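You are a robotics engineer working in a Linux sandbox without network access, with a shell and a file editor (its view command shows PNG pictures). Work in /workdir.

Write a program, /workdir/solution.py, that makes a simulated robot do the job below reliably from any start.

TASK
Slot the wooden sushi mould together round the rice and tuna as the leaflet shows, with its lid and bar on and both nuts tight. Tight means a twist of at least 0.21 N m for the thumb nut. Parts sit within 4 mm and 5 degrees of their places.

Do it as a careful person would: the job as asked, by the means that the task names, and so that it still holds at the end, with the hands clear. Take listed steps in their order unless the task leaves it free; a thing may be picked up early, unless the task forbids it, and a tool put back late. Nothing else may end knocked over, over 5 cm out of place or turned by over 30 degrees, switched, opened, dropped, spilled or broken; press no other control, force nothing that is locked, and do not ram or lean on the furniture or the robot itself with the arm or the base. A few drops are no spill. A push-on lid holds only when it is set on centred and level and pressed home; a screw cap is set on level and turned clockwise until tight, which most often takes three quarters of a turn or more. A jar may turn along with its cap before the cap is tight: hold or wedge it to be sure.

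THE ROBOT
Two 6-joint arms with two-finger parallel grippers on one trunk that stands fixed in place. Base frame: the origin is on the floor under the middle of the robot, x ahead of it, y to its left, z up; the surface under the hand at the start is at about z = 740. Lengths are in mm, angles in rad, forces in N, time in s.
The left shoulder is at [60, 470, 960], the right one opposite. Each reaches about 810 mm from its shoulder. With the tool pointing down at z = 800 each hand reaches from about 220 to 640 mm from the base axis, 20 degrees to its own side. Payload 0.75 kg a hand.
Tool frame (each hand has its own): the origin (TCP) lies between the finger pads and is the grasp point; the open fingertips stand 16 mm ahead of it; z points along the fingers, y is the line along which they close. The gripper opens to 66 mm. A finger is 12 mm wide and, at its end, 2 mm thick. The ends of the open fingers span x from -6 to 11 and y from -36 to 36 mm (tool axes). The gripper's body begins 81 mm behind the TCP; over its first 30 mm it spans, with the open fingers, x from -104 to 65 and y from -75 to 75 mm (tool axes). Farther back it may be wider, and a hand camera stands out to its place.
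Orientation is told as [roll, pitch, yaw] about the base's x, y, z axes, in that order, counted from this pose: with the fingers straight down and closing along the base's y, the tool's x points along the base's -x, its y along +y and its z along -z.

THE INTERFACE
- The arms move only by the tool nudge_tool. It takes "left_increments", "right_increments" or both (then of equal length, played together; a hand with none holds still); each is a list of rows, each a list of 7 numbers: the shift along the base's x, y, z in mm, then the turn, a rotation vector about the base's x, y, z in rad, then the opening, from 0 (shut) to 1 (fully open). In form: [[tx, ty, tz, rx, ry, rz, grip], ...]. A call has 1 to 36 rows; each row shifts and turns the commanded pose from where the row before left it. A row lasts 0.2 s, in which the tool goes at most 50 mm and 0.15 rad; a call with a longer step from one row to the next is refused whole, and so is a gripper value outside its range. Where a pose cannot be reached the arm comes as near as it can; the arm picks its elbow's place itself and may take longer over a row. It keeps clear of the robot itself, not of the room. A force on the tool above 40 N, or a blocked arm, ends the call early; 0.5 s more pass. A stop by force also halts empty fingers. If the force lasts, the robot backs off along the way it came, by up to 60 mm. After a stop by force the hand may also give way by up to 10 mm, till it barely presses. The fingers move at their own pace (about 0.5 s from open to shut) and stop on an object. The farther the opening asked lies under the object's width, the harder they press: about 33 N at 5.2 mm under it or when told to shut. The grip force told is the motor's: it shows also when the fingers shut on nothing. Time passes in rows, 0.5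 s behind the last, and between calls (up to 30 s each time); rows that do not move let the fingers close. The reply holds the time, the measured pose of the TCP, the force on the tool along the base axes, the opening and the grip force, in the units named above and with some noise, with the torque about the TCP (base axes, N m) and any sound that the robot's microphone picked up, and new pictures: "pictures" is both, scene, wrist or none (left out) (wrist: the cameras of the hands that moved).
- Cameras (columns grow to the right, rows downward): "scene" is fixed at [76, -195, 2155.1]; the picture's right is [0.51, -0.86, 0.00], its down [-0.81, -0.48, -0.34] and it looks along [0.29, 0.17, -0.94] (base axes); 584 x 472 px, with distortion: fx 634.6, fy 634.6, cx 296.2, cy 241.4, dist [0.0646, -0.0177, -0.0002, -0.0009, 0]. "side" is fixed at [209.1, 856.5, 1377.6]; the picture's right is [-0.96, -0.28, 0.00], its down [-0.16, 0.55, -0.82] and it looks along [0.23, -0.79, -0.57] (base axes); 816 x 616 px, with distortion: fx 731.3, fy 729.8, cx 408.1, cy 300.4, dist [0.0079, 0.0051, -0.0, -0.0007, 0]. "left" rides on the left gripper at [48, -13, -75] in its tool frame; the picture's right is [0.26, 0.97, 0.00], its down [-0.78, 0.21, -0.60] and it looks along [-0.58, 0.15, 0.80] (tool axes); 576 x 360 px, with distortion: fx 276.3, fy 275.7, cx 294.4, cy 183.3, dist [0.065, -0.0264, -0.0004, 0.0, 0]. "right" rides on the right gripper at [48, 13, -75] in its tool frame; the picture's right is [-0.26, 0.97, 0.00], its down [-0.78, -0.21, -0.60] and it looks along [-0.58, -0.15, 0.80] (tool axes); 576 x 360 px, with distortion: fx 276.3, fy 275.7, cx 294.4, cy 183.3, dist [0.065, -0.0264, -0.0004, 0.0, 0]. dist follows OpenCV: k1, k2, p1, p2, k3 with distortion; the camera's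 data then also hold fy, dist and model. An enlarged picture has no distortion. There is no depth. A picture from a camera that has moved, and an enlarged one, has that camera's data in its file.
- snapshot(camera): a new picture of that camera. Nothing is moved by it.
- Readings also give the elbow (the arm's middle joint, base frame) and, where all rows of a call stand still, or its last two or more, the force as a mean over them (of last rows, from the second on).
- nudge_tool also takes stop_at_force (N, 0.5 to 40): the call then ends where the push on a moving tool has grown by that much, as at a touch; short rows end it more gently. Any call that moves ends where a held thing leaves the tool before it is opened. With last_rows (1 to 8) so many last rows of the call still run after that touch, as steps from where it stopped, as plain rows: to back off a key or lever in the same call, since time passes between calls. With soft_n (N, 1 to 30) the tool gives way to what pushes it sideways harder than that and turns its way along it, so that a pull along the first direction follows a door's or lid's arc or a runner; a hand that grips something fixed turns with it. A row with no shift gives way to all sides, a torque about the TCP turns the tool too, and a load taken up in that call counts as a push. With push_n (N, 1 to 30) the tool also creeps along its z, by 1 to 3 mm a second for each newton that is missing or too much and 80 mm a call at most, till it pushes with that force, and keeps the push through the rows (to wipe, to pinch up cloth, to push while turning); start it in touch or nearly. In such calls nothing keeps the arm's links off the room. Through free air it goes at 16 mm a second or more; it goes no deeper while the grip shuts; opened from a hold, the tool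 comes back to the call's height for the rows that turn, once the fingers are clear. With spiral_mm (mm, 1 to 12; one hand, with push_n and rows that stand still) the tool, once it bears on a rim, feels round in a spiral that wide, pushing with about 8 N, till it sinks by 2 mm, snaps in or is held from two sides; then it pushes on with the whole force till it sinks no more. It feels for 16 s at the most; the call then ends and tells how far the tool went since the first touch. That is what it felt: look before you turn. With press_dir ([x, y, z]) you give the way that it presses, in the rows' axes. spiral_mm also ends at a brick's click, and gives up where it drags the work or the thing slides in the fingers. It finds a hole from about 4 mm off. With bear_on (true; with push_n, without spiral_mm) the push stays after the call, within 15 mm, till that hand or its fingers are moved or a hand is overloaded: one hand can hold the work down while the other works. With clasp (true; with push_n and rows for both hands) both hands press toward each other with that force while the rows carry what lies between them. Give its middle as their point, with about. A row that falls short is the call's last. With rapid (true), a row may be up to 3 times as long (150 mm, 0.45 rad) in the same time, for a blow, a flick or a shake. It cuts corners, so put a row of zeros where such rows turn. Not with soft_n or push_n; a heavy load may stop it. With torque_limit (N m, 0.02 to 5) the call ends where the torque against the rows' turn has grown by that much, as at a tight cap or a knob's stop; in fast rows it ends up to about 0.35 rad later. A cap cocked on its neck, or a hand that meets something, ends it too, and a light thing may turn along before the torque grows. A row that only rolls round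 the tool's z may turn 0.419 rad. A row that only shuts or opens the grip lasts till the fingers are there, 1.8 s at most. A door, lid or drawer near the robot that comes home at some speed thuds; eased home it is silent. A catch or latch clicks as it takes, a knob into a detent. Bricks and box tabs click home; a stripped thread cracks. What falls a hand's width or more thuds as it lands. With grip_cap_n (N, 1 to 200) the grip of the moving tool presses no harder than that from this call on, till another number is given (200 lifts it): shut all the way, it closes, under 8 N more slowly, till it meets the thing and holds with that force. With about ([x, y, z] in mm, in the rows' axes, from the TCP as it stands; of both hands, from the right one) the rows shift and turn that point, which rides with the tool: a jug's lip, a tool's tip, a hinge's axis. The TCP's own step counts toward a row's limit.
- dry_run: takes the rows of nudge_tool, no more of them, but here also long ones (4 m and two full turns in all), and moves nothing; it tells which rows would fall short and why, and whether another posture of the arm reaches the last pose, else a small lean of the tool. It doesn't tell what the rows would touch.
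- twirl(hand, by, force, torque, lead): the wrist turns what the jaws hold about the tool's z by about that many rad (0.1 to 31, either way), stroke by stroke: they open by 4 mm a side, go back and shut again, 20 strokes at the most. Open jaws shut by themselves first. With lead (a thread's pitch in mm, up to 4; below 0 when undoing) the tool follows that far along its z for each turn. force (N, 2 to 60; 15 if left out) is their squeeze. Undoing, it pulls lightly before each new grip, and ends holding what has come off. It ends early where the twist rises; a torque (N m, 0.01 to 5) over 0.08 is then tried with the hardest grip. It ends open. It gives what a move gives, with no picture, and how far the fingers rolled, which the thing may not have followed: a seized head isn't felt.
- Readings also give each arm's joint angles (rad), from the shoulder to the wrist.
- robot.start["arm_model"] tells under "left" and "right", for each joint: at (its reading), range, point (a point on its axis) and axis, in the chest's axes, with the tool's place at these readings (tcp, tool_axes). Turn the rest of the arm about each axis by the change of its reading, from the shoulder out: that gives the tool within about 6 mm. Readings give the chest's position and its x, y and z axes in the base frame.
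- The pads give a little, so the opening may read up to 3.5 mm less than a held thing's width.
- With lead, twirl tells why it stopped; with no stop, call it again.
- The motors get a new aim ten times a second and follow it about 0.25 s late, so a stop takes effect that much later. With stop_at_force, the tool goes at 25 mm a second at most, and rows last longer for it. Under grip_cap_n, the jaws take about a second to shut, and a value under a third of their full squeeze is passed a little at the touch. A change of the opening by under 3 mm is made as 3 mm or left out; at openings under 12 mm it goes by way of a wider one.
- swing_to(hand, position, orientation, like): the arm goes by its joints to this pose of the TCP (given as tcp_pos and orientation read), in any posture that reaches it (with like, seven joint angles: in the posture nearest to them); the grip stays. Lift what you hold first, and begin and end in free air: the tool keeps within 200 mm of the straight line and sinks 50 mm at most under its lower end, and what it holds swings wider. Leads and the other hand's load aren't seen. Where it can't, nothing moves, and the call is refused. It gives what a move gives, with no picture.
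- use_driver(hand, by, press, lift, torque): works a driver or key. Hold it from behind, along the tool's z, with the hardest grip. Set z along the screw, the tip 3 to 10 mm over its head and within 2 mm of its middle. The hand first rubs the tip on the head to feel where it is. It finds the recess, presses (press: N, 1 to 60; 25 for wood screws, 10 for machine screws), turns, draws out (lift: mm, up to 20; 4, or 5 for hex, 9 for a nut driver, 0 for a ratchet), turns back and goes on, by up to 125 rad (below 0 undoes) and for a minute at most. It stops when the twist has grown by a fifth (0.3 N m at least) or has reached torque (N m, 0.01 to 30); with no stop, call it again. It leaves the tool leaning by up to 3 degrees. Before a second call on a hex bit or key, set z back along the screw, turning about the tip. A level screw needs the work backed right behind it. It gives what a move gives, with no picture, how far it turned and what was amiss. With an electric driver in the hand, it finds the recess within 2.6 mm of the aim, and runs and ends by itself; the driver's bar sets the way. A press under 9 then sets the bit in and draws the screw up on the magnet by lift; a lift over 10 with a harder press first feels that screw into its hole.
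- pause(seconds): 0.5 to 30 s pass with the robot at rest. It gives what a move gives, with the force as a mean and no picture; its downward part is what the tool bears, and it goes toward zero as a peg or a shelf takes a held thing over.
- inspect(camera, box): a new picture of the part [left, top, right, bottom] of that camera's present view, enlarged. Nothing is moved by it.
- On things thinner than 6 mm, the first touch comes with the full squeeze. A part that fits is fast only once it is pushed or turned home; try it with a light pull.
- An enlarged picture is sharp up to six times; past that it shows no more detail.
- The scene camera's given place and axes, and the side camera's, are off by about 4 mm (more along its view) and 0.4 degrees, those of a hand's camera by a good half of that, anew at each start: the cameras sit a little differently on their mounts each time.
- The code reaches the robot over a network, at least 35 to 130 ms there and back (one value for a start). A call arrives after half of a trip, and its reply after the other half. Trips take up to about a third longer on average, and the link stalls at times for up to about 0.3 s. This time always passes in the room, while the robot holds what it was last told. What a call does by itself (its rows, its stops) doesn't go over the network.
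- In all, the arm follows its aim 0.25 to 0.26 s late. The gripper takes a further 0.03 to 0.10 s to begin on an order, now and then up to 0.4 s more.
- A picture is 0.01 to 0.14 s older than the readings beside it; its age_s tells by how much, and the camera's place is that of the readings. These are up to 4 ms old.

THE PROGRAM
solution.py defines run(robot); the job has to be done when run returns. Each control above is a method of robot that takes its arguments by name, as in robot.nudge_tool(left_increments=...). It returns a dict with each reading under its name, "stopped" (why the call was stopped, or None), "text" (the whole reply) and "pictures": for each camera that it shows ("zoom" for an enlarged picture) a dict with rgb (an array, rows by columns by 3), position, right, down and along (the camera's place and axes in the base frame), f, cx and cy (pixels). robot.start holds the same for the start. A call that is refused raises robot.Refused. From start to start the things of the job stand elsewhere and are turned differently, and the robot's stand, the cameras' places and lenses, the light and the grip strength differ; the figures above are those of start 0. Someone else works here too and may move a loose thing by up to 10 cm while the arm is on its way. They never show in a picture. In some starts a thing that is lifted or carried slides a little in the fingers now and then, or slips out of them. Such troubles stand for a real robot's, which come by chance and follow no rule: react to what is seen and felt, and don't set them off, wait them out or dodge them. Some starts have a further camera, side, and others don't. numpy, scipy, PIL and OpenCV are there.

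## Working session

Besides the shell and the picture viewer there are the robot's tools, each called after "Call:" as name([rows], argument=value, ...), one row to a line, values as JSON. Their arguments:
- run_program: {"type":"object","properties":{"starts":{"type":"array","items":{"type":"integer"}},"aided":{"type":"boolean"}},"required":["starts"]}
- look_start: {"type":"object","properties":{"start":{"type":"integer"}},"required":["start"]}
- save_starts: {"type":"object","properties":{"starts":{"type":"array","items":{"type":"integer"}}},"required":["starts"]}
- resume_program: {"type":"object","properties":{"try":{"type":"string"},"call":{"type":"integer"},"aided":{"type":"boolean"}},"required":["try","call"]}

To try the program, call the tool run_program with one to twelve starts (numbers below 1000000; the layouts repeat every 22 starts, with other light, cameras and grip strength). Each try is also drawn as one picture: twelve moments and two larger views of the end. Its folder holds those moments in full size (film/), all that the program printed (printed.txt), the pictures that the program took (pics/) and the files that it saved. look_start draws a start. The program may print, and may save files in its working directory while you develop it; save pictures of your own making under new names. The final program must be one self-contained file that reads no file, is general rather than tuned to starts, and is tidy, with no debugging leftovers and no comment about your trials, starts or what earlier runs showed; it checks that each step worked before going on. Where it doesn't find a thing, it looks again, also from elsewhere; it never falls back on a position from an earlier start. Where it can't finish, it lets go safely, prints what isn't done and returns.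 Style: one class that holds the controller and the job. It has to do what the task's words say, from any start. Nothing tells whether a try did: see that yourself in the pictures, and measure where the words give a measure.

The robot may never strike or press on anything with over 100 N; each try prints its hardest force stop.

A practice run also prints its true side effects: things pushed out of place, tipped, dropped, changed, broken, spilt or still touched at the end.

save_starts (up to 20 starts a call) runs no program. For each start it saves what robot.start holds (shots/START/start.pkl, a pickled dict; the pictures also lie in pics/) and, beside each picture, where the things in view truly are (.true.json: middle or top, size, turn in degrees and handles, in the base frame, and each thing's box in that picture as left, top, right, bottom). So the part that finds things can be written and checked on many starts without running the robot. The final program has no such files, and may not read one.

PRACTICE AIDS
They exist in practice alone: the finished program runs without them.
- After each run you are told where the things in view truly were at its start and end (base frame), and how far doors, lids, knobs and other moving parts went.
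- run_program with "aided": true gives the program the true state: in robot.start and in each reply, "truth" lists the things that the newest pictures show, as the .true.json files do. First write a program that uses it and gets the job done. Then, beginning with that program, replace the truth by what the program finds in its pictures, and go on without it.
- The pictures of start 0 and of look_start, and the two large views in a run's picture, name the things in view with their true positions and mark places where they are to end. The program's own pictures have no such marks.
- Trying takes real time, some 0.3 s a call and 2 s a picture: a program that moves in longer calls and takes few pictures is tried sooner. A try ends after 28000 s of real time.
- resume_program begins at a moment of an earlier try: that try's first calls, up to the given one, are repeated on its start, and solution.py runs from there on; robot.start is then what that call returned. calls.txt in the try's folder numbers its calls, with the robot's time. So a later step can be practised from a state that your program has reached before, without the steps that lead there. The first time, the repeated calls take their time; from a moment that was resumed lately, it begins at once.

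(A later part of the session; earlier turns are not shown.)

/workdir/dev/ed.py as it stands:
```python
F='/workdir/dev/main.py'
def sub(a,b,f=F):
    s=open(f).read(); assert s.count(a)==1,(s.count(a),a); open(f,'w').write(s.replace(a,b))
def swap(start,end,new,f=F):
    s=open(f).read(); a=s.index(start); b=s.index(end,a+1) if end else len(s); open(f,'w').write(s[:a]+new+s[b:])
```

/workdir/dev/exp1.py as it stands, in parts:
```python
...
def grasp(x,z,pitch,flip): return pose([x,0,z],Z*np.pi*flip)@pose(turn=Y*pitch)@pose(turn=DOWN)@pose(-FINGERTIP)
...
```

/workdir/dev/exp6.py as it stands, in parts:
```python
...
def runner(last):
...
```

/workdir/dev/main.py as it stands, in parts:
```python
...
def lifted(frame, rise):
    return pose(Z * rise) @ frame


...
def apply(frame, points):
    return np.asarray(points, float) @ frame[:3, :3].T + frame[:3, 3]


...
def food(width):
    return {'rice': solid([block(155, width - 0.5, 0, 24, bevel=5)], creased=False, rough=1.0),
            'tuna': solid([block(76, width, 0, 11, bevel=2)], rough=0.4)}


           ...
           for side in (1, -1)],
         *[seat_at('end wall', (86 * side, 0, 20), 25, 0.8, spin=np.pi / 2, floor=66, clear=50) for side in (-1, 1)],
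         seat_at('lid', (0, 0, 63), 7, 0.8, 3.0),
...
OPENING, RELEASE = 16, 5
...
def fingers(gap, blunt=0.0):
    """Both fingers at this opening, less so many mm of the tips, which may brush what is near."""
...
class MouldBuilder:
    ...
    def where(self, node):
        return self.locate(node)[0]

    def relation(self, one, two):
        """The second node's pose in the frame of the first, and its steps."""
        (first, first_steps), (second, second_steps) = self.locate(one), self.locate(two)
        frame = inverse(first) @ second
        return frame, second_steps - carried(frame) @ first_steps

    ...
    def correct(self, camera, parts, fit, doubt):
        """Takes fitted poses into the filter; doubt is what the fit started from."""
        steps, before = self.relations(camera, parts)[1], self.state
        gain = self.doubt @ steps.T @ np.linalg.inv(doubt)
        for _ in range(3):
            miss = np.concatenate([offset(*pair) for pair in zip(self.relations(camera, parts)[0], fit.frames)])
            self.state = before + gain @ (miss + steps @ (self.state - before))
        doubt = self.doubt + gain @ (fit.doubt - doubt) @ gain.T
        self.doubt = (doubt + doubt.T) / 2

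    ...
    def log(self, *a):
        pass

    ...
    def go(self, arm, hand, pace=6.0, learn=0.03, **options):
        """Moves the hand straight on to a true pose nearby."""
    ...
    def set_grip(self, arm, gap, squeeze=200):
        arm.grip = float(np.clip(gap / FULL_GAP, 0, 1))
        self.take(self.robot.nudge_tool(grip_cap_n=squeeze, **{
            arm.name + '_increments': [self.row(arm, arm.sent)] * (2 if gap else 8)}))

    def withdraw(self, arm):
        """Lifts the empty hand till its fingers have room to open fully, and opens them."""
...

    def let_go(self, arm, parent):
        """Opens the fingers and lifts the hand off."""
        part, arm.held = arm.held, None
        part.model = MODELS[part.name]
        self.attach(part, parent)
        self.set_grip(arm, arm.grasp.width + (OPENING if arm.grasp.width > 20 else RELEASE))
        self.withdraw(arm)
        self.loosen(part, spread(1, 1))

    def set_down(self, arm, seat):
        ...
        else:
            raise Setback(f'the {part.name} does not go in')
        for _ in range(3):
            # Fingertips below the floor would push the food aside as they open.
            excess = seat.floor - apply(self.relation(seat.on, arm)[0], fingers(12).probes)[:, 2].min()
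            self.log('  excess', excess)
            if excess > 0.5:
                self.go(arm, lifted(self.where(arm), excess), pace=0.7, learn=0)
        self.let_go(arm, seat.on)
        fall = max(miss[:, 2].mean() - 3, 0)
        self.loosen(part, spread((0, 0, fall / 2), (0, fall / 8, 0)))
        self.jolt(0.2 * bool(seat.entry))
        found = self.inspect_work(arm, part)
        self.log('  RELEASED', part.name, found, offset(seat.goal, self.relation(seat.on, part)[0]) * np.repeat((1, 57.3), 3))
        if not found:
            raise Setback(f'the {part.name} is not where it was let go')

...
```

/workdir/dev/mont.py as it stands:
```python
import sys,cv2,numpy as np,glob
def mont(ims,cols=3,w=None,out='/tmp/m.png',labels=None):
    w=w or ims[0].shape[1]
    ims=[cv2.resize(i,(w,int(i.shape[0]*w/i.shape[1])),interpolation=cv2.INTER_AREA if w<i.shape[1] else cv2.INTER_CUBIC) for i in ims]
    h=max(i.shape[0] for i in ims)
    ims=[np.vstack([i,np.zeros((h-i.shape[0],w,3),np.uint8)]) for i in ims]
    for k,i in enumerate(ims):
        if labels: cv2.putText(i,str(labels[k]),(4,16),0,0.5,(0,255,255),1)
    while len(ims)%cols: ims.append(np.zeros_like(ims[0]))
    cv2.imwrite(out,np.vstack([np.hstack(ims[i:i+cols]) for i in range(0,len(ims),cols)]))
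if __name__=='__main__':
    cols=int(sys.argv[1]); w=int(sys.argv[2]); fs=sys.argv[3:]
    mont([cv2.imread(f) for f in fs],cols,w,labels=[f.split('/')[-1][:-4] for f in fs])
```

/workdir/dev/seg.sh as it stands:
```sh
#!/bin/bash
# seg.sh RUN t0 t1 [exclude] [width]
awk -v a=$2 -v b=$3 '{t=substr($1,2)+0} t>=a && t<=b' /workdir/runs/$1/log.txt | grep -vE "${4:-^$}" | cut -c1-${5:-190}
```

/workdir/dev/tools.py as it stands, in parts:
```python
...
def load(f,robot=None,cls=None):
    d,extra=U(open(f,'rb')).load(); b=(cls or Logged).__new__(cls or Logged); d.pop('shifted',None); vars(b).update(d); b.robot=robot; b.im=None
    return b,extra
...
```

```bash
cd /workdir; bash dev/seg.sh 056_start254 698 812 "travel|clues" 200 | sed -e 's/boa[0-9/]* //g' | grep -vE "pic .*lon.*end.*nut" | cut -c1-190 | tail -52; ls runs/056_start254/side 2>/dev/null | tr '\n' ' '
```

```text
[711]   displaced? 0.67 []
[711]     pic 164 right bas27/18 bar67/45 lid60/35 nut71/105 | bar66/45 lid59/35 nut70/105 | end67/83 | end63/83 | end67/83 | ERR[1.6 0.8 0.8] yaw 0.1 tilt 0.7/0
[714]     pic 165 right bar58/29 lid62/34 nut71/102 | end69/110 | end70/110 | end64/110 | ERR[1.6 0.8 0.8] yaw 0.1 tilt 0.6/0
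[714]   close_in [ 1.   0.6 -0.3]
[719]     pic 166 right bas45/45 nut72/110 | end66/100 | end72/100 | ERR[1.8 0.7 0.6] yaw -0.1 tilt 0.6/0
[719]   hold [True] 10.9 [  -4.9   -0.   -50.8  -53.5   -0.  -171.9]
[719]     pic 167 right bas48/45 end68/100 nut69/109 |
[732]     pic 168 left end67/114 | bas58/747 | bas59/747 | bas60/747 | ERR[-0. -0.  0.] yaw 0.2 tilt 0.1/0
[732]     pic 170 left bas59/417 lon49/76 lon62/137 end59/70 tun76/30 tun80/20 | end67/115 | end71/115 | end69/115 | ERR[-0.2 -0.2  0.7] yaw -0.2 tilt 0.9/1
[732]   hold [True, True] 10.9 [ -4.9  -0.1 -50.8  53.2  -0.7 171.5]
[736]     pic 172 left bas52/502 lon51/101 lon65/163 end66/93 tun80/26 tun82/35 | end66/148 | end70/148 | end70/148 | ERR[-0.2  0.5  0.4] yaw -0.0 tilt 0.4/1
[736]   hold [True, True] 10.9 [ -5.   -0.1 -50.8  53.3  -0.7 171.5]
[736]   align 0 [0.7 2.2 1.9] [0.9 2.3 1.4]
[740]     pic 174 left bas53/499 lon48/101 lon62/162 end65/93 tun82/26 tun82/35 | end71/147 | end69/147 | end71/147 | ERR[ 0.5  0.6 -0.1] yaw -0.6 tilt 0.0/0
[740]   hold [True, True] 10.9 [ -5.   -0.1 -50.8  53.4  -0.7 171.5]
[740]   align 1 [0.7 0.8 0.1] [0.6 0.9 0.1]
[741]   lower 49 [-0.9  0.4 -0.2] [1.1 0.4 0.2] [1.6, 3.5, 2.8]
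[743]   lower 45 [-0.2 -0.2  0.4] [0.3 0.2 0.4] [0.0, 0.5, 3.9]
[744]   lower 40 [-0.4  0.1 -0.4] [0.5 0.2 0.5] [-1.6, -10.7, 3.2]
[745]   lower 36 [-0.1  0.1  0.6] [0.3 0.2 0.8] [-1.3, -5.2, 5.0]
[746]   lower 31 [0.5 0.1 0.7] [0.7 0.1 0.8] [-1.0, -0.6, 6.0]
[747]   lower 27 [ 0.4 -0.4  2.1] [0.8 0.5 2.1] [0.5, 1.5, 5.7]
[749]   lower 22 [ 0.3 -0.5  1.2] [0.4 0.6 1.4] [0.2, -2.2, 6.1]
[750]   lower 18 [ 0.5 -0.4  5.6] [0.7 0.6 5.9] [-1.2, -3.5, 9.0]
[750]   lower 18 [ 0.5 -0.4  5.6] [0.7 0.6 5.9] [-1.2, -3.5, 9.0]
[757]   lower 18 [1.3 1.6 3.2] [1.5 1.8 3.6] [-1.3, 1.6, 9.8]
[764]   lower 18 [1.4 1.6 2.1] [1.6 1.7 2.4] [-1.1, 5.8, 2.4]
[765]   lower 13 [1.7 1.5 6.4] [1.9 1.6 6.7] [-3.8, -5.8, 12.9]
[765]   lower 13 [1.7 1.5 6.4] [1.9 1.6 6.7] [-3.8, -5.8, 12.9]
[772]   lower 13 [ 0.   0.5 -3.5] [0.2 0.5 3.5] [-0.7, -0.5, 4.5]
[772]     pic 175 left end31/74 | | bas54/691 | bas54/691 | bas54/691 | ERR[-0.1  0.   0. ] yaw 0.2 tilt 0.1/0
[772]   SHIFTED right end wall [-2.  -0.2  2.8 -0.2  4.   0.4]
[772]     pic 176 right bas59/73 lon58/103 lon64/37 tun65/25 tun69/38 | bas59/73 lon58/103 lon66/37 tun80/25 tun69/38 | end45/73 | end81/73 | ERR[ 0.5 -0.2 -0.7] yaw -0.3 tilt 3.9/4
[772]     pic 177 left bas54/552 lon68/68 lon66/157 end72/47 tun84/21 tun77/38 | end65/111 | end66/111 | end68/111 | ERR[-0.1 -0.2 -0.7] yaw -0.4 tilt 3.6/4
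[772]   hold [True, True] 10.9 [ -3.4  -0.2 -48.5  48.1  -0.2 173.3]
[772]   down [-0.1  0.9 12.3] [ 0.6  2.6 15.7] bottom 15.43
[772]   excess 3.37
[774]   excess 3.88
[775]   excess 3.88
[781]   SHIFTED left end wall [ 0.  -0.9 -0.6  0.1 -2.8  0.3]
[781]     pic 178 left bas53/557 lon51/102 lon65/152 end65/38 tun43/29 tun65/37 | bas55/557 lon53/102 lon67/152 end68/38 tun66/37 | end71/153 | end75/153 | end73/153 | ERR[0.7 0.4 0.
[781]   RELEASED end wall True [-0.2 -0.7 11.3 -0.6  0.5  0.6]
[792]   press 5 [ -0.    2.5 -10.9] [-1.2, -3.4, 8.1]
[800]   press [  0.1   1.3 -10.8] [3.6, 14.6, 0.6]
[805]     pic 180 left | bas62/706 | bas63/706 | bas63/706 | ERR[ 0.  -0.2  0. ] yaw 0.2 tilt 0.1/0
[805]   SHIFTED left end wall [-0.7 -0.1 -5.   0.4 -0.7 -0.3]
[805]     pic 181 left bas51/559 lon61/89 lon75/155 end59/35 tun55/31 tun71/31 | end68/155 | end68/155 | end67/155 | ERR[0.7 0.5 0.6] yaw 0.2 tilt 0.4/0
[805]   PRESSED end wall True [-0.7 -0.5  0.4 -0.1 -0.5 -0. ]
[805]   sits end wall [0.5 1.1 0.9]
[805] FINISH end wall True [0.5 1.1 0.9]
[805] MARK seat6 call 484
[805] FOOD true [(-42.0, -0.5, 'tuna'), (0.0, 0.0, 'rice'), (35.0, -0.2, 'tuna')] est [(-40.1, -0.5, 'tuna'), (0.7, 1.2, 'rice'), (35.8, -0.2, 'tuna')]
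0013.jpg 0322.jpg 0372.jpg 0420.jpg 0478.jpg 0562.jpg 0662.jpg 0772.jpg 0862.jpg 
```

```bash
cd /workdir; python - <<'EOF'
import glob,re
rows=[]
for f in sorted(glob.glob('runs/0[45]*/log.txt')):
    ex=[]
    for l in open(f):
        if '  excess' in l: ex.append(float(l.split()[-1]))
        elif 'RELEASED' in l:
            if 'wall' in l and len(ex)>=3 and ex[-3]>-30: rows.append((' '.join(l.split()[2:4]),ex[-3:],f.split('/')[1],l.split()[0]))
            ex=[]
for k in ('long wall','end wall'):
    R=[r for r in rows if r[0]==k]
    print(k,len(R),'first>0.5:',sum(r[1][0]>0.5 for r in R),'third>0.5:',sum(r[1][2]>0.5 for r in R),'third>2:',sum(r[1][2]>2 for r in R))
    for r in R:
        if r[1][2]>1.2: print('   ',r[1:])
EOF
```

```text
long wall 58 first>0.5: 11 third>0.5: 9 third>2: 0
    ([0.98, 1.5, 1.37], '045_start204', '[923]')
    ([1.2, 1.29, 1.39], '045_start214', '[670]')
    ([0.79, 1.17, 1.27], '045_start217', '[512]')
    ([0.78, 1.86, 1.64], '053_start241', '[1270]')
    ([0.52, 1.7, 1.98], '053_start243', '[455]')
end wall 56 first>0.5: 10 third>0.5: 10 third>2: 3
    ([1.16, 1.35, 1.44], '045_start207', '[1051]')
    ([1.35, 1.46, 1.37], '045_start216', '[997]')
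    ([3.1, 2.35, 1.58], '052_start234', '[745]')
    ([1.51, 1.51, 1.61], '052_start236', '[833]')
    ([2.54, 2.83, 2.91], '052_start239', '[715]')
    ([3.28, 3.95, 3.62], '052_start240', '[904]')
    ([3.37, 3.88, 3.88], '056_start254', '[781]')
```

```bash
cd /workdir; cat > /tmp/t3.py <<'EOF'
import sys,glob,os; sys.path.insert(0,'/workdir/dev')
from tools import *
for d in sorted(glob.glob('/workdir/runs/0[45]*')):
    if not all(os.path.exists(f'{d}/state/seat{i}.pkl') for i in (2,4,5,6,7)): continue
    out=[]
    try:
        for i in (2,4,5,6,7):
            b,_=load(f'{d}/state/seat{i}.pkl')
            out.append(sorted(round(float(b.relation(b.base,p)[0][0,3]),1) for p in b.parts if p.name=='tuna'))
    except Exception as e: continue
    ex=[];E=[]
    for l in open(d+'/log.txt'):
        if '  excess' in l: ex.append(float(l.split()[-1]))
        elif 'RELEASED end' in l and ex: E.append(round(ex[-1],1))
    print(d[-12:],*out,'excess',E)
EOF
python /tmp/t3.py
```

```text
045_start204 [-37.4, 37.2] [-37.4, 37.4] [-38.7, 37.7] [-38.5, 37.0] [-38.6, 37.0] excess [-1.3, 0.2]
045_start207 [-39.8, 38.3] [-38.8, 38.1] [-39.3, 38.4] [-39.5, 37.9] [-39.6, 37.8] excess [-1.3, 1.4]
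045_start212 [-37.0, 38.1] [-36.6, 38.4] [-37.1, 38.3] [-36.7, 38.4] [-36.9, 38.3] excess [-0.2, -49.4, -1.2]
045_start213 [-39.9, 39.5] [-39.7, 39.3] [-39.5, 39.4] [-40.0, 39.0] [-40.0, 39.0] excess [0.0, -3.3]
045_start214 [-38.6, 39.0] [-39.0, 39.1] [-39.5, 38.6] [-40.0, 38.0] [-40.0, 37.9] excess [-0.4, -0.6]
045_start215 [-37.3, 37.8] [-37.4, 38.2] [-38.0, 38.1] [-37.6, 38.1] [-37.5, 38.2] excess [-1.0, -0.8]
045_start216 [-39.4, 38.4] [-39.2, 38.5] [-39.5, 39.0] [-39.9, 37.5] [-40.0, 37.4] excess [0.5, 1.4]
045_start217 [-38.2, 37.8] [-37.9, 37.6] [-37.5, 37.7] [-37.0, 37.6] [-37.0, 37.5] excess [-2.2, 0.2]
045_start218 [-37.1, 37.6] [-37.8, 37.8] [-38.1, 38.4] [-38.0, 37.5] [-38.0, 37.5] excess [-0.7, -2.6]
045_start219 [-38.2, 39.4] [-39.0, 38.9] [-39.2, 38.7] [-39.4, 38.5] [-39.5, 38.5] excess [0.3, 0.3]
045_start220 [-38.7, 38.2] [-38.6, 38.1] [-38.3, 38.4] [-38.7, 36.7] [-38.7, 36.7] excess [-1.3, 1.1]
045_start221 [-38.5, 36.7] [-38.4, 37.4] [-39.5, 38.0] [-39.1, 37.6] [-39.1, 37.5] excess [-0.6, -3.6]
052_start228 [-38.2, 39.4] [-38.3, 39.1] [-38.4, 39.1] [-38.6, 38.9] [-38.6, 38.9] excess [1.2, -2.3]
052_start234 [-38.1, 37.9] [-38.7, 37.9] [-38.9, 37.6] [-38.6, 37.5] [-38.7, 37.5] excess [1.6, 0.8]
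052_start235 [-39.3, 37.8] [-39.5, 37.6] [-39.4, 38.1] [-40.0, 37.6] [-39.8, 37.5] excess [0.1, 0.5]
052_start236 [-38.6, 38.2] [-38.7, 38.5] [-38.5, 38.7] [-37.4, 38.1] [-37.4, 38.2] excess [-1.3, 1.6]
052_start237 [-37.7, 39.6] [-37.8, 39.2] [-37.6, 39.6] [-36.7, 39.3] [-36.9, 39.3] excess [0.3, 0.2]
052_start238 [-36.8, 38.0] [-36.7, 38.7] [-37.3, 39.0] [-37.3, 38.6] [-37.4, 38.5] excess [-1.4, -1.0]
052_start239 [-37.3, 38.5] [-36.8, 38.8] [-37.2, 39.0] [-37.4, 38.4] [-37.5, 38.3] excess [-0.9, 2.9]
052_start240 [-36.6, 39.4] [-36.3, 39.3] [-36.9, 39.6] [-37.1, 39.3] [-37.0, 39.3] excess [-0.9, 3.6]
053_start235 [-36.8, 37.0] [-36.6, 38.8] [-37.3, 39.5] [-37.0, 38.8] [-36.9, 38.7] excess [-2.3, -0.4]
053_start239 [-38.3, 39.2] [-39.0, 39.3] [-38.5, 39.6] [-38.8, 39.1] [-38.8, 39.0] excess [-0.3, 0.3]
053_start242 [-38.7, 39.1] [-38.9, 38.6] [-39.1, 38.8] [-39.3, 38.7] [-39.4, 38.6] excess [0.4, -1.0]
053_start243 [-40.0, 40.3] [-40.2, 40.0] [-40.2, 40.2] [-40.3, 40.2] [-40.3, 40.2] excess [-1.1, -3.2]
053_start244 [-38.1, 37.5] [-37.6, 37.5] [-37.7, 37.7] [-37.6, 36.9] [-37.3, 36.9] excess [-0.5, -1.4]
056_start247 [-38.6, 38.2] [-39.3, 38.5] [-39.6, 38.8] [-38.9, 38.7] [-38.9, 38.7] excess [-1.1, -1.7]
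056_start252 [-37.6, 37.9] [-37.0, 38.4] [-36.8, 38.9] [-37.7, 38.8] [-37.7, 38.8] excess [-0.4, -0.0]
056_start254 [-38.8, 38.3] [-39.1, 37.8] [-39.5, 37.9] [-40.1, 35.8] [-40.3, 35.7] excess [-0.9, 3.9]
```

```bash
cd /workdir/dev; cat > e.py <<'EOF'
from ed import *
swap("""        for _ in range(3):
            # Fingertips below the floor""", "        self.let_go(arm, seat.on)", """        if seat.floor:
            self.ease_up(arm, seat)
""")
sub('''    def let_go(self, arm, parent):''', '''    def ease_up(self, arm, seat):
        """Ends the hand's pressing, and lifts its fingertips to the seat's floor; lower, they would push the food."""
        hand = self.where(arm)
        for rise in np.arange(10) * 1.5:
            self.go(arm, lifted(hand, rise), pace=0.7, learn=0)
            self.log('  ease', rise, (self.where(arm) - hand)[:3, 3], 'tips', apply(self.relation(seat.on, arm)[0], fingers(12).probes)[:, 2].min(), self.reply[arm.name + '_contact_force'])
            if apply(self.relation(seat.on, arm)[0], fingers(12).probes)[:, 2].min() > seat.floor - 1.5:
                return

    def let_go(self, arm, parent):''')
sub("spin=np.pi / 2, floor=66, clear=50)", "spin=np.pi / 2, floor=67, clear=50)")
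sub("""        self.set_grip(arm, arm.grasp.width + (OPENING if arm.grasp.width > 20 else RELEASE))
        self.withdraw(arm)""", """        self.set_grip(arm, arm.grasp.width + (OPENING if arm.grasp.width > 20 else RELEASE))
        self.log('  opened', part.name, arm.gap, self.relation(self.base, arm)[0][:3, 3], 'tips', apply(self.relation(self.base, arm)[0], fingers(12).probes)[:, 2].min())
        self.withdraw(arm)""")
EOF
python e.py; cd ..; cat > solution.py <<'EOF'
import sys; sys.path.insert(0,'/workdir/dev')
from exp6 import runner
run=runner(6)
EOF
```

```text
(no output)
```

Call:
run_program(starts=[254,252,240,239,216,220], aided=true)

```text
start 254: the program ran to its end; ended at 946 s after 553 calls; force stops 0; side effects: none; picture: runs/057_start254/film.png
truly, at the start (base frame, mm): mould base middle [369.0, 53.0, 815.0], turned -5.0 degrees; rice bar middle [352.0, 425.0, 760.0], turned 32.0 degrees; tuna slice middle [406.0, 276.0, 754.0], turned 94.0 degrees; tuna slice middle [556.0, 486.0, 752.0], turned 126.0 degrees; long wall middle [392.0, -210.0, 774.0], turned -90.0 degrees; long wall middle [447.0, -210.0, 774.0], turned -90.0 degrees; end wall middle [507.0, -165.0, 774.0], turned -90.0 degrees; end wall middle [562.0, -165.0, 774.0], turned -90.0 degrees; mould lid middle [571.0, 334.0, 765.0], turned 103.0 degrees; clamp bar middle [567.0, 70.0, 756.0], turned -90.0 degrees; thumb nut middle [543.0, -358.0, 748.0], turned 133.0 degrees; thumb nut middle [650.0, -166.0, 757.0], turned -88.0 degrees; black cutting board middle [507.0, 70.0, 748.0], turned -90.0 degrees
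truly, at the end (base frame, mm): mould base middle [282.0, -26.0, 806.0], turned 90.0 degrees; rice bar middle [282.0, -27.0, 780.0], turned 90.0 degrees; tuna slice middle [282.0, 12.0, 797.0], turned -90.0 degrees; tuna slice middle [283.0, -65.0, 797.0], turned 90.0 degrees; long wall middle [251.0, -26.0, 785.0], turned 90.0 degrees; long wall middle [313.0, -26.0, 785.0], turned 90.0 degrees; end wall middle [282.0, -112.0, 785.0], turned -180.0 degrees; end wall middle [282.0, 60.0, 785.0], turned -180.0 degrees; mould lid middle [571.0, 334.0, 765.0], turned 103.0 degrees; clamp bar middle [567.0, 70.0, 756.0], turned -90.0 degrees; thumb nut middle [543.0, -358.0, 748.0], turned 133.0 degrees; thumb nut middle [650.0, -166.0, 757.0], turned -87.0 degrees; black cutting board middle [507.0, 70.0, 748.0], turned -90.0 degrees; sushi mould leaflet middle [780.0, 70.0, 873.0], turned -90.0 degrees

start 252: the program ran to its end; ended at 846 s after 490 calls; force stops 0; side effects: none; picture: runs/057_start252/film.png
truly, at the start (base frame, mm): mould base middle [359.0, 142.0, 815.0], turned -4.0 degrees; rice bar middle [478.0, 531.0, 759.0], turned -44.0 degrees; tuna slice middle [665.0, 392.0, 754.0], turned -55.0 degrees; tuna slice middle [346.0, 296.0, 753.0], turned -38.0 degrees; long wall middle [384.0, -164.0, 774.0], turned -91.0 degrees; long wall middle [439.0, -165.0, 774.0], turned -91.0 degrees; end wall middle [500.0, -122.0, 774.0], turned -91.0 degrees; end wall middle [555.0, -123.0, 774.0], turned -91.0 degrees; mould lid middle [585.0, 392.0, 765.0], turned -91.0 degrees; clamp bar middle [565.0, 112.0, 756.0], turned -91.0 degrees; thumb nut middle [605.0, -146.0, 757.0], turned 27.0 degrees; thumb nut middle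 [625.0, -199.0, 757.0], turned -157.0 degrees; black cutting board middle [505.0, 113.0, 748.0], turned -91.0 degrees; sushi mould leaflet middle [780.0, 120.0, 873.0], turned -90.0 degrees
truly, at the end (base frame, mm): mould base middle [278.0, -21.0, 806.0], turned 91.0 degrees; rice bar middle [277.0, -22.0, 780.0], turned 92.0 degrees; tuna slice middle [279.0, -62.0, 797.0], turned -89.0 degrees; tuna slice middle [277.0, 17.0, 797.0], turned 92.0 degrees; long wall middle [247.0, -22.0, 785.0], turned 92.0 degrees; long wall middle [309.0, -21.0, 785.0], turned -89.0 degrees; end wall middle [280.0, -108.0, 785.0], turned -179.0 degrees; end wall middle [276.0, 64.0, 785.0], turned -178.0 degrees; mould lid middle [585.0, 391.0, 765.0], turned -91.0 degrees; clamp bar middle [565.0, 112.0, 756.0], turned -91.0 degrees; thumb nut middle [605.0, -146.0, 757.0], turned 27.0 degrees; thumb nut middle [625.0, -199.0, 757.0], turned -157.0 degrees; black cutting board middle [505.0, 113.0, 748.0], turned -91.0 degrees; sushi mould leaflet middle [780.0, 120.0, 873.0], turned -90.0 degrees

start 240: the program ran to its end; ended at 746 s after 431 calls; force stops 0; side effects: none; picture: runs/057_start240/film.png
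truly, at the start (base frame, mm): mould base middle [341.0, 135.0, 814.0], turned -72.0 degrees; rice bar middle [352.0, 476.0, 759.0], turned 57.0 degrees; tuna slice middle [516.0, 496.0, 751.0], turned -45.0 degrees; tuna slice middle [492.0, 296.0, 754.0], turned -90.0 degrees; long wall middle [392.0, -210.0, 774.0], turned -90.0 degrees; long wall middle [447.0, -210.0, 774.0], turned -90.0 degrees; end wall middle [507.0, -165.0, 774.0], turned -90.0 degrees; end wall middle [562.0, -165.0, 774.0], turned -90.0 degrees; mould lid middle [646.0, 416.0, 765.0], turned -50.0 degrees; clamp bar middle [567.0, 70.0, 756.0], turned -90.0 degrees; thumb nut middle [637.0, -166.0, 757.0], turned 75.0 degrees; thumb nut middle [514.0, -21.0, 757.0], turned 19.0 degrees; black cutting board middle [507.0, 70.0, 748.0], turned -90.0 degrees
truly, at the end (base frame, mm): mould base middle [279.0, -23.0, 806.0], turned -90.0 degrees; rice bar middle [279.0, -22.0, 780.0], turned 91.0 degrees; tuna slice middle [278.0, -62.0, 797.0], turned 90.0 degrees; tuna slice middle [278.0, 15.0, 797.0], turned 90.0 degrees; long wall middle [248.0, -23.0, 785.0], turned 90.0 degrees; long wall middle [310.0, -23.0, 785.0], turned 90.0 degrees; end wall middle [279.0, -109.0, 785.0], turned -180.0 degrees; end wall middle [279.0, 63.0, 785.0], turned -180.0 degrees; mould lid middle [646.0, 416.0, 765.0], turned -50.0 degrees; clamp bar middle [567.0, 70.0, 756.0], turned -90.0 degrees; thumb nut middle [637.0, -166.0, 757.0], turned 75.0 degrees; thumb nut middle [514.0, -21.0, 757.0], turned 19.0 degrees; black cutting board middle [507.0, 70.0, 748.0], turned -90.0 degrees; sushi mould leaflet middle [780.0, 70.0, 873.0], turned -90.0 degrees

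start 239: the program ran to its end; ended at 786 s after 477 calls; force stops 0; side effects: none; picture: runs/057_start239/film.png
truly, at the start (base frame, mm): mould base middle [452.0, 70.0, 815.0], turned -90.0 degrees; rice bar middle [342.0, 352.0, 760.0], turned -11.0 degrees; tuna slice middle [670.0, 344.0, 752.0], turned -51.0 degrees; tuna slice middle [408.0, 265.0, 754.0], turned -162.0 degrees; long wall middle [392.0, -210.0, 774.0], turned -90.0 degrees; long wall middle [447.0, -210.0, 774.0], turned -90.0 degrees; end wall middle [507.0, -165.0, 774.0], turned -90.0 degrees; end wall middle [562.0, -165.0, 774.0], turned -90.0 degrees; mould lid middle [534.0, 447.0, 765.0], turned 27.0 degrees; clamp bar middle [605.0, 43.0, 756.0], turned 112.0 degrees; thumb nut middle [641.0, -299.0, 757.0], turned -74.0 degrees; thumb nut middle [639.0, -166.0, 757.0], turned 84.0 degrees; black cutting board middle [507.0, 70.0, 748.0], turned -90.0 degrees; sushi mould leaflet middle [780.0, 70.0, 873.0], turned -90.0 degrees
truly, at the end (base frame, mm): mould base middle [290.0, -2.0, 806.0], turned -91.0 degrees; rice bar middle [289.0, -2.0, 780.0], turned 89.0 degrees; tuna slice middle [289.0, -41.0, 797.0], turned -91.0 degrees; tuna slice middle [290.0, 36.0, 797.0], turned -91.0 degrees; long wall middle [258.0, -2.0, 785.0], turned 89.0 degrees; long wall middle [320.0, -2.0, 785.0], turned 89.0 degrees; end wall middle [288.0, -88.0, 785.0], turned 179.0 degrees; end wall middle [291.0, 84.0, 785.0], turned 180.0 degrees; mould lid middle [534.0, 447.0, 765.0], turned 27.0 degrees; clamp bar middle [605.0, 43.0, 756.0], turned 112.0 degrees; thumb nut middle [641.0, -299.0, 757.0], turned -74.0 degrees; thumb nut middle [639.0,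 -166.0, 757.0], turned 84.0 degrees; black cutting board middle [507.0, 70.0, 748.0], turned -90.0 degrees; sushi mould leaflet middle [780.0, 70.0, 873.0], turned -90.0 degrees
Setback: the rice is not where it was.

start 216: the program ran to its end; ended at 892 s after 499 calls; force stops 0; side effects: none; picture: runs/057_start216/film.png
truly, at the start (base frame, mm): mould base middle [444.0, 56.0, 815.0], turned -92.0 degrees; rice bar middle [367.0, 369.0, 761.0], turned -141.0 degrees; tuna slice middle [519.0, 462.0, 753.0], turned -103.0 degrees; tuna slice middle [491.0, 280.0, 754.0], turned -92.0 degrees; long wall middle [375.0, -222.0, 774.0], turned -92.0 degrees; long wall middle [430.0, -224.0, 774.0], turned -92.0 degrees; end wall middle [491.0, -181.0, 774.0], turned -92.0 degrees; end wall middle [546.0, -183.0, 774.0], turned -92.0 degrees; mould lid middle [583.0, 331.0, 765.0], turned -92.0 degrees; clamp bar middle [587.0, 91.0, 756.0], turned -100.0 degrees; thumb nut middle [627.0, -212.0, 757.0], turned 4.0 degrees; thumb nut middle [600.0, -294.0, 757.0], turned 18.0 degrees; black cutting board middle [499.0, 54.0, 748.0], turned -92.0 degrees
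truly, at the end (base frame, mm): mould base middle [270.0, -15.0, 806.0], turned -91.0 degrees; rice bar middle [270.0, -13.0, 780.0], turned -91.0 degrees; tuna slice middle [270.0, -52.0, 797.0], turned -91.0 degrees; tuna slice middle [271.0, 24.0, 797.0], turned 89.0 degrees; long wall middle [239.0, -14.0, 785.0], turned 89.0 degrees; long wall middle [301.0, -15.0, 785.0], turned -91.0 degrees; end wall middle [269.0, -100.0, 785.0], turned 179.0 degrees; end wall middle [271.0, 71.0, 785.0], turned 179.0 degrees; mould lid middle [583.0, 331.0, 765.0], turned -92.0 degrees; clamp bar middle [587.0, 91.0, 756.0], turned -100.0 degrees; thumb nut middle [626.0, -212.0, 757.0], turned 4.0 degrees; thumb nut middle [600.0, -295.0, 757.0], turned 18.0 degrees; black cutting board middle [499.0, 54.0, 748.0], turned -92.0 degrees; sushi mould leaflet middle [782.0, 72.0, 873.0], turned -90.0 degrees

start 220: the program ran to its end; ended at 1003 s after 556 calls; force stops 0; side effects: none; picture: runs/057_start220/film.png
truly, at the start (base frame, mm): mould base middle [374.0, 71.0, 815.0], turned 156.0 degrees; rice bar middle [353.0, 347.0, 760.0], turned 48.0 degrees; tuna slice middle [500.0, 376.0, 754.0], turned -93.0 degrees; tuna slice middle [494.0, 268.0, 754.0], turned -93.0 degrees; long wall middle [369.0, -232.0, 774.0], turned -93.0 degrees; long wall middle [424.0, -235.0, 774.0], turned -93.0 degrees; end wall middle [486.0, -193.0, 774.0], turned -93.0 degrees; end wall middle [541.0, -195.0, 774.0], turned -93.0 degrees; mould lid middle [634.0, 404.0, 765.0], turned -41.0 degrees; clamp bar middle [558.0, 39.0, 756.0], turned -93.0 degrees; thumb nut middle [604.0, -266.0, 757.0], turned -157.0 degrees; thumb nut middle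 [588.0, -348.0, 757.0], turned -64.0 degrees; black cutting board middle [498.0, 42.0, 748.0], turned -93.0 degrees
truly, at the end (base frame, mm): mould base middle [267.0, -9.0, 806.0], turned 88.0 degrees; rice bar middle [267.0, -9.0, 780.0], turned 88.0 degrees; tuna slice middle [265.0, -46.0, 797.0], turned 88.0 degrees; tuna slice middle [268.0, 31.0, 797.0], turned 88.0 degrees; long wall middle [236.0, -8.0, 785.0], turned -92.0 degrees; long wall middle [298.0, -10.0, 785.0], turned 88.0 degrees; end wall middle [264.0, -95.0, 786.0], turned 178.0 degrees; end wall middle [270.0, 77.0, 785.0], turned 178.0 degrees; mould lid middle [634.0, 404.0, 765.0], turned -41.0 degrees; clamp bar middle [607.0, -3.0, 756.0], turned -92.0 degrees; thumb nut middle [604.0, -266.0, 757.0], turned -157.0 degrees; thumb nut middle [588.0, -348.0, 757.0], turned -64.0 degrees; black cutting board middle [498.0, 42.0, 748.0], turned -93.0 degrees; sushi mould leaflet middle [780.0, 70.0, 873.0], turned -90.0 degrees
Setback: the tuna has slipped from the fingers.
Setback: the end wall has slipped from the fingers.
```

```bash
cd /workdir; cp dev/clean_v055.py solution.py; for s in 254 252 240 239 216 220; do echo == $s; grep -E "ease|opened .* wall|RELEASED .* wall|FINISH .*wall False" runs/057_start$s/log.txt | awk '/ease/{n++; if(n==1)f=$0; l=$0; next} /opened/{split(f,a,"tips "); split(l,b,"tips "); split($0,c,"tips "); printf "n=%d first %.1f last %.1f opened %.1f ", n, a[2], b[2], c[2]; n=0; next} {print $3,$4,$5,$6,$7,$8,$9,$10,$11,$12}' ; grep FOOD runs/057_start$s/log.txt | tail -5 | sed -e "s/ est.*//; s/, 'tuna'//g; s/([-0-9., ]*'rice'), //; s/.*FOOD true//" | tr '\n' ' '; echo; done
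```

```text
== 254
n=1 first 63.9 last 63.9 opened 63.6 long wall True [-1. 0.6 3.7 0.7 0.3 0.1] 
n=1 first 63.6 last 63.6 opened 63.7 long wall True [-1.7 0.1 3.5 -0.2 0.7 -0.2] 
n=1 first 67.5 last 67.5 opened 68.0 end wall True [ 1.1 -0.8 21.7 -0.1 2.5 -0.
n=1 first 66.8 last 66.8 opened 67.1 end wall True [-0.8 -1.6 15.1 -0.7 2. -0.1] 
 [(-38.0, -1.0), (39.0, 1.0)]  [(-38.0, -1.0), (39.0, 0.0)]  [(-38.0, -1.0), (39.0, 0.0)]  [(-38.0, -1.0), (39.0, 0.0)]  [(-39.0, -1.0), (38.0, 0.0)] 
== 252
n=1 first 64.1 last 64.1 opened 63.7 long wall True [ 0.3 -0.2 2.9 0.7 -0.6 0.
n=1 first 63.9 last 63.9 opened 63.7 long wall True [ 0.5 -0. 3.1 -0.1 -0.4 -0.2]
n=1 first 67.0 last 67.0 opened 64.6 end wall True [-0.4 -0.1 13.4 -0.1 2.7 -0.1] 
n=1 first 68.2 last 68.2 opened 66.3 end wall True [ 0.5 -0.1 13.7 -0.1 -0.2 -0.
 [(-40.0, -0.3), (38.0, 1.3)]  [(-41.0, -0.3), (38.0, 1.3)]  [(-41.0, -0.3), (38.0, 1.3)]  [(-41.0, -0.3), (39.0, 0.3)]  [(-41.0, -0.3), (38.0, 0.3)] 
== 240
n=1 first 64.2 last 64.2 opened 64.0 long wall True [-0.9 0.6 3. -0. 1.4 -0.4] 
n=1 first 63.4 last 63.4 opened 60.0 long wall True [-0.5 -0.6 3.8 -0.5 0.4 0.1] 
n=1 first 67.7 last 67.7 opened 67.3 end wall True [ 0.7 -1.2 13.3 -1.1 0.2 0.1]
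n=1 first 65.8 last 65.8 opened 65.8 end wall True [-0.8 -0.4 12.4 -0.3 -1.3 0. ]
 [(-38.0, 0.0), (38.0, 0.0)]  [(-38.0, 0.0), (38.0, 0.0)]  [(-39.0, 3.0), (38.0, 2.0)]  [(-39.0, 1.0), (38.0, 1.0)]  [(-39.0, 1.0), (38.0, 1.0)] 
== 239
n=1 first 64.6 last 64.6 opened 64.5 long wall True [-1.6 0.4 2.6 0.2 0.9 -0.7] 
n=1 first 63.9 last 63.9 opened 63.9 long wall True [ 0.2 0.2 3.2 0.7 -0.4 -0.1]
n=1 first 66.9 last 66.9 opened 66.8 end wall True [ 1.1 0.1 13.3 0.4 -0.4 -0.
n=1 first 67.0 last 67.0 opened 67.3 end wall True [-0.7 -0.2 14.4 0. 0.1 0.2] 
 [(-39.0, -0.7), (38.0, 0.7)]  [(-39.0, -0.7), (38.0, 0.7)]  [(-39.0, -0.7), (38.0, 0.7)]  [(-39.0, 1.3), (38.0, 1.7)]  [(-39.0, 0.3), (38.0, 0.7)] 
== 216
n=1 first 64.0 last 64.0 opened 64.1 long wall True [-0.2 -0.2 3.5 -0.6 0. -0.1] 
n=1 first 64.0 last 64.0 opened 63.7 long wall True [ 0.1 -0. 3.1 0.2 0.1 0.1]
n=1 first 66.2 last 66.2 opened 64.0 end wall True [ 0.3 0.6 13.1 -0.2 3. -0.4]
n=1 first 66.4 last 66.4 opened 65.2 end wall True [ 0.2 -0.9 12.9 -0.2 0.1 -0.3]
 [(-38.0, -0.7), (38.0, -0.3)]  [(-38.0, -0.7), (39.0, -1.3)]  [(-38.0, -0.7), (39.0, -1.3)]  [(-38.0, -1.7), (38.0, -1.3)]  [(-37.0, -0.6), (39.0, -0.3)] 
== 220
n=1 first 63.3 last 63.3 opened 63.4 long wall True [-2.4 0.4 4.2 0.2 1.9 0.2] 
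n=1 first 64.3 last 64.3 opened 64.8 long wall True [-0.3 -0. 3.3 -0.1 -0.1 0.3] 
n=3 first 65.0 last 68.2 opened 68.5 end wall True [ 0.9 0.5 13.2 0.3 2. -0.9]
n=4 first 63.8 last 69.1 opened 70.0 end wall True [ 0.1 0. 15.1 -0.1 1.5 -0.7]
 [(-39.0, -0.4), (39.0, 1.4)]  [(-39.0, -0.4), (39.0, 0.4)]  [(-39.0, -0.4), (39.0, 0.4)]  [(-37.0, -0.3), (41.0, 0.4)]  [(-37.0, 0.7), (40.0, 0.4)] 
```

```bash
cd /workdir/dev; cat > e.py <<'EOF'
from ed import *
sub("        for rise in np.arange(10) * 1.5:\n", "        for rise in seat.entry / 15 + 1.5 * np.arange(10):\n")
EOF
python e.py; cd ..; cat > solution.py <<'EOF'
import sys; sys.path.insert(0,'/workdir/dev')
from exp6 import runner
run=runner(6)
EOF
cat > dev/ease.sh <<'EOF'
#!/bin/bash
for d in /workdir/runs/$1_start*; do echo == $(basename $d); grep -E "ease|opened .* wall|RELEASED .* wall|FINISH .*wall False" $d/log.txt | awk '/ease/{n++; if(n==1)f=$0; l=$0; next} /opened/{split(f,a,"tips "); split(l,b,"tips "); split($0,c,"tips "); printf "n=%d first %.1f last %.1f opened %.1f ", n, a[2], b[2], c[2]; n=0; next} {print $3,$4,$5,$6,$7,$8,$9,$10,$11,$12}' ; grep FOOD $d/log.txt | tail -5 | sed -e "s/ est.*//; s/, 'tuna'//g; s/([-0-9., ]*'rice'), //; s/.*FOOD true//" | tr '\n' ' '; echo; done
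EOF
```

```text
(no output)
```

Call:
run_program(starts=[252,216,254,234], aided=true)

```text
start 252: the program ran to its end; ended at 934 s after 562 calls; force stops 0; side effects: none; picture: runs/058_start252/film.png
truly, at the start (base frame, mm): mould base middle [359.0, 142.0, 815.0], turned -4.0 degrees; rice bar middle [478.0, 531.0, 759.0], turned -44.0 degrees; tuna slice middle [665.0, 392.0, 754.0], turned -55.0 degrees; tuna slice middle [346.0, 296.0, 753.0], turned -38.0 degrees; long wall middle [384.0, -164.0, 774.0], turned -91.0 degrees; long wall middle [439.0, -165.0, 774.0], turned -91.0 degrees; end wall middle [500.0, -122.0, 774.0], turned -91.0 degrees; end wall middle [555.0, -123.0, 774.0], turned -91.0 degrees; mould lid middle [585.0, 392.0, 765.0], turned -91.0 degrees; clamp bar middle [565.0, 112.0, 756.0], turned -91.0 degrees; thumb nut middle [605.0, -146.0, 757.0], turned 27.0 degrees; thumb nut middle [625.0, -199.0, 757.0], turned -157.0 degrees; black cutting board middle [505.0, 113.0, 748.0], turned -91.0 degrees; sushi mould leaflet middle [780.0, 120.0, 873.0], turned -90.0 degrees
truly, at the end (base frame, mm): mould base middle [275.0, -31.0, 806.0], turned 89.0 degrees; rice bar middle [276.0, -31.0, 780.0], turned -91.0 degrees; tuna slice middle [276.0, -68.0, 797.0], turned 89.0 degrees; tuna slice middle [277.0, 9.0, 797.0], turned 89.0 degrees; long wall middle [245.0, -31.0, 785.0], turned 89.0 degrees; long wall middle [306.0, -32.0, 785.0], turned 89.0 degrees; end wall middle [274.0, -117.0, 786.0], turned 179.0 degrees; end wall middle [277.0, 55.0, 785.0], turned 178.0 degrees; mould lid middle [585.0, 391.0, 765.0], turned -91.0 degrees; clamp bar middle [565.0, 112.0, 756.0], turned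 -91.0 degrees; thumb nut middle [605.0, -146.0, 757.0], turned 27.0 degrees; thumb nut middle [625.0, -200.0, 757.0], turned -157.0 degrees; black cutting board middle [505.0, 113.0, 748.0], turned -91.0 degrees; sushi mould leaflet middle [780.0, 120.0, 873.0], turned -90.0 degrees

start 216: the program ran to its end; ended at 917 s after 506 calls; force stops 0; side effects: none; picture: runs/058_start216/film.png
truly, at the start (base frame, mm): mould base middle [444.0, 56.0, 815.0], turned -92.0 degrees; rice bar middle [367.0, 369.0, 761.0], turned -141.0 degrees; tuna slice middle [519.0, 462.0, 753.0], turned -103.0 degrees; tuna slice middle [491.0, 280.0, 754.0], turned -92.0 degrees; long wall middle [375.0, -222.0, 774.0], turned -92.0 degrees; long wall middle [430.0, -224.0, 774.0], turned -92.0 degrees; end wall middle [491.0, -181.0, 774.0], turned -92.0 degrees; end wall middle [546.0, -183.0, 774.0], turned -92.0 degrees; mould lid middle [583.0, 331.0, 765.0], turned -92.0 degrees; clamp bar middle [587.0, 91.0, 756.0], turned -100.0 degrees; thumb nut middle [627.0, -212.0, 757.0], turned 4.0 degrees; thumb nut middle [600.0, -294.0, 757.0], turned 18.0 degrees; black cutting board middle [499.0, 54.0, 748.0], turned -92.0 degrees
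truly, at the end (base frame, mm): mould base middle [271.0, -22.0, 806.0], turned -90.0 degrees; rice bar middle [271.0, -23.0, 780.0], turned 89.0 degrees; tuna slice middle [270.0, -60.0, 797.0], turned 89.0 degrees; tuna slice middle [270.0, 17.0, 797.0], turned 89.0 degrees; long wall middle [240.0, -22.0, 785.0], turned 89.0 degrees; long wall middle [302.0, -22.0, 785.0], turned 89.0 degrees; end wall middle [270.0, -108.0, 785.0], turned 179.0 degrees; end wall middle [272.0, 64.0, 785.0], turned 179.0 degrees; mould lid middle [583.0, 331.0, 765.0], turned -92.0 degrees; clamp bar middle [587.0, 91.0, 756.0], turned -100.0 degrees; thumb nut middle [626.0, -212.0, 757.0], turned 4.0 degrees; thumb nut middle [600.0, -294.0, 757.0], turned 18.0 degrees; black cutting board middle [499.0, 54.0, 748.0], turned -92.0 degrees; sushi mould leaflet middle [782.0, 72.0, 873.0], turned -90.0 degrees

start 254: the program ran to its end; ended at 942 s after 569 calls; force stops 0; side effects: none; picture: runs/058_start254/film.png
truly, at the start (base frame, mm): mould base middle [369.0, 53.0, 815.0], turned -5.0 degrees; rice bar middle [352.0, 425.0, 760.0], turned 32.0 degrees; tuna slice middle [406.0, 276.0, 754.0], turned 94.0 degrees; tuna slice middle [556.0, 486.0, 752.0], turned 126.0 degrees; long wall middle [392.0, -210.0, 774.0], turned -90.0 degrees; long wall middle [447.0, -210.0, 774.0], turned -90.0 degrees; end wall middle [507.0, -165.0, 774.0], turned -90.0 degrees; end wall middle [562.0, -165.0, 774.0], turned -90.0 degrees; mould lid middle [571.0, 334.0, 765.0], turned 103.0 degrees; clamp bar middle [567.0, 70.0, 756.0], turned -90.0 degrees; thumb nut middle [543.0, -358.0, 748.0], turned 133.0 degrees; thumb nut middle [650.0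, -166.0, 757.0], turned -88.0 degrees; black cutting board middle [507.0, 70.0, 748.0], turned -90.0 degrees
truly, at the end (base frame, mm): mould base middle [272.0, -34.0, 806.0], turned 93.0 degrees; rice bar middle [271.0, -36.0, 780.0], turned 93.0 degrees; tuna slice middle [270.0, 5.0, 797.0], turned 93.0 degrees; tuna slice middle [273.0, -71.0, 797.0], turned -87.0 degrees; long wall middle [241.0, -35.0, 785.0], turned 93.0 degrees; long wall middle [303.0, -33.0, 785.0], turned 93.0 degrees; end wall middle [276.0, -120.0, 785.0], turned -177.0 degrees; end wall middle [268.0, 52.0, 785.0], turned -177.0 degrees; mould lid middle [571.0, 334.0, 765.0], turned 103.0 degrees; clamp bar middle [567.0, 70.0, 756.0], turned -90.0 degrees; thumb nut middle [543.0, -358.0, 748.0], turned 133.0 degrees; thumb nut middle [650.0, -166.0, 757.0], turned -87.0 degrees; black cutting board middle [507.0, 70.0, 748.0], turned -90.0 degrees; sushi mould leaflet middle [780.0, 70.0, 873.0], turned -90.0 degrees

start 234: the program ran to its end; ended at 1270 s after 686 calls; force stops 0; side effects: none; picture: runs/058_start234/film.png
truly, at the start (base frame, mm): mould base middle [397.0, 149.0, 814.0], turned 97.0 degrees; rice bar middle [373.0, 428.0, 752.0], turned 84.0 degrees; tuna slice middle [541.0, 459.0, 754.0], turned -89.0 degrees; tuna slice middle [556.0, 339.0, 754.0], turned 86.0 degrees; long wall middle [449.0, -157.0, 774.0], turned -89.0 degrees; long wall middle [504.0, -156.0, 774.0], turned -89.0 degrees; end wall middle [563.0, -110.0, 774.0], turned -89.0 degrees; end wall middle [618.0, -109.0, 774.0], turned -89.0 degrees; mould lid middle [624.0, 436.0, 765.0], turned -86.0 degrees; clamp bar middle [696.0, 267.0, 756.0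], turned -87.0 degrees; thumb nut middle [618.0, -267.0, 757.0], turned 142.0 degrees; thumb nut middle [552.0, -313.0, 748.0], turned -18.0 degrees; black cutting board middle [560.0, 125.0, 748.0], turned -89.0 degrees
truly, at the end (base frame, mm): mould base middle [334.0, -21.0, 806.0], turned 91.0 degrees; rice bar middle [334.0, -21.0, 780.0], turned -89.0 degrees; tuna slice middle [335.0, -60.0, 797.0], turned 90.0 degrees; tuna slice middle [334.0, 17.0, 797.0], turned 91.0 degrees; long wall middle [303.0, -21.0, 785.0], turned 91.0 degrees; long wall middle [365.0, -20.0, 785.0], turned -89.0 degrees; end wall middle [335.0, -107.0, 785.0], turned -179.0 degrees; end wall middle [333.0, 65.0, 785.0], turned -179.0 degrees; mould lid middle [624.0, 435.0, 765.0], turned -86.0 degrees; clamp bar middle [696.0, 266.0, 756.0], turned -87.0 degrees; thumb nut middle [618.0, -268.0, 757.0], turned 142.0 degrees; thumb nut middle [552.0, -313.0, 748.0], turned -18.0 degrees; black cutting board middle [560.0, 125.0, 748.0], turned -89.0 degrees; sushi mould leaflet middle [831.0, 128.0, 873.0], turned -91.0 degrees
Setback: the fingers do not get round the end wall.
Setback: the end wall is not where it was.
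```

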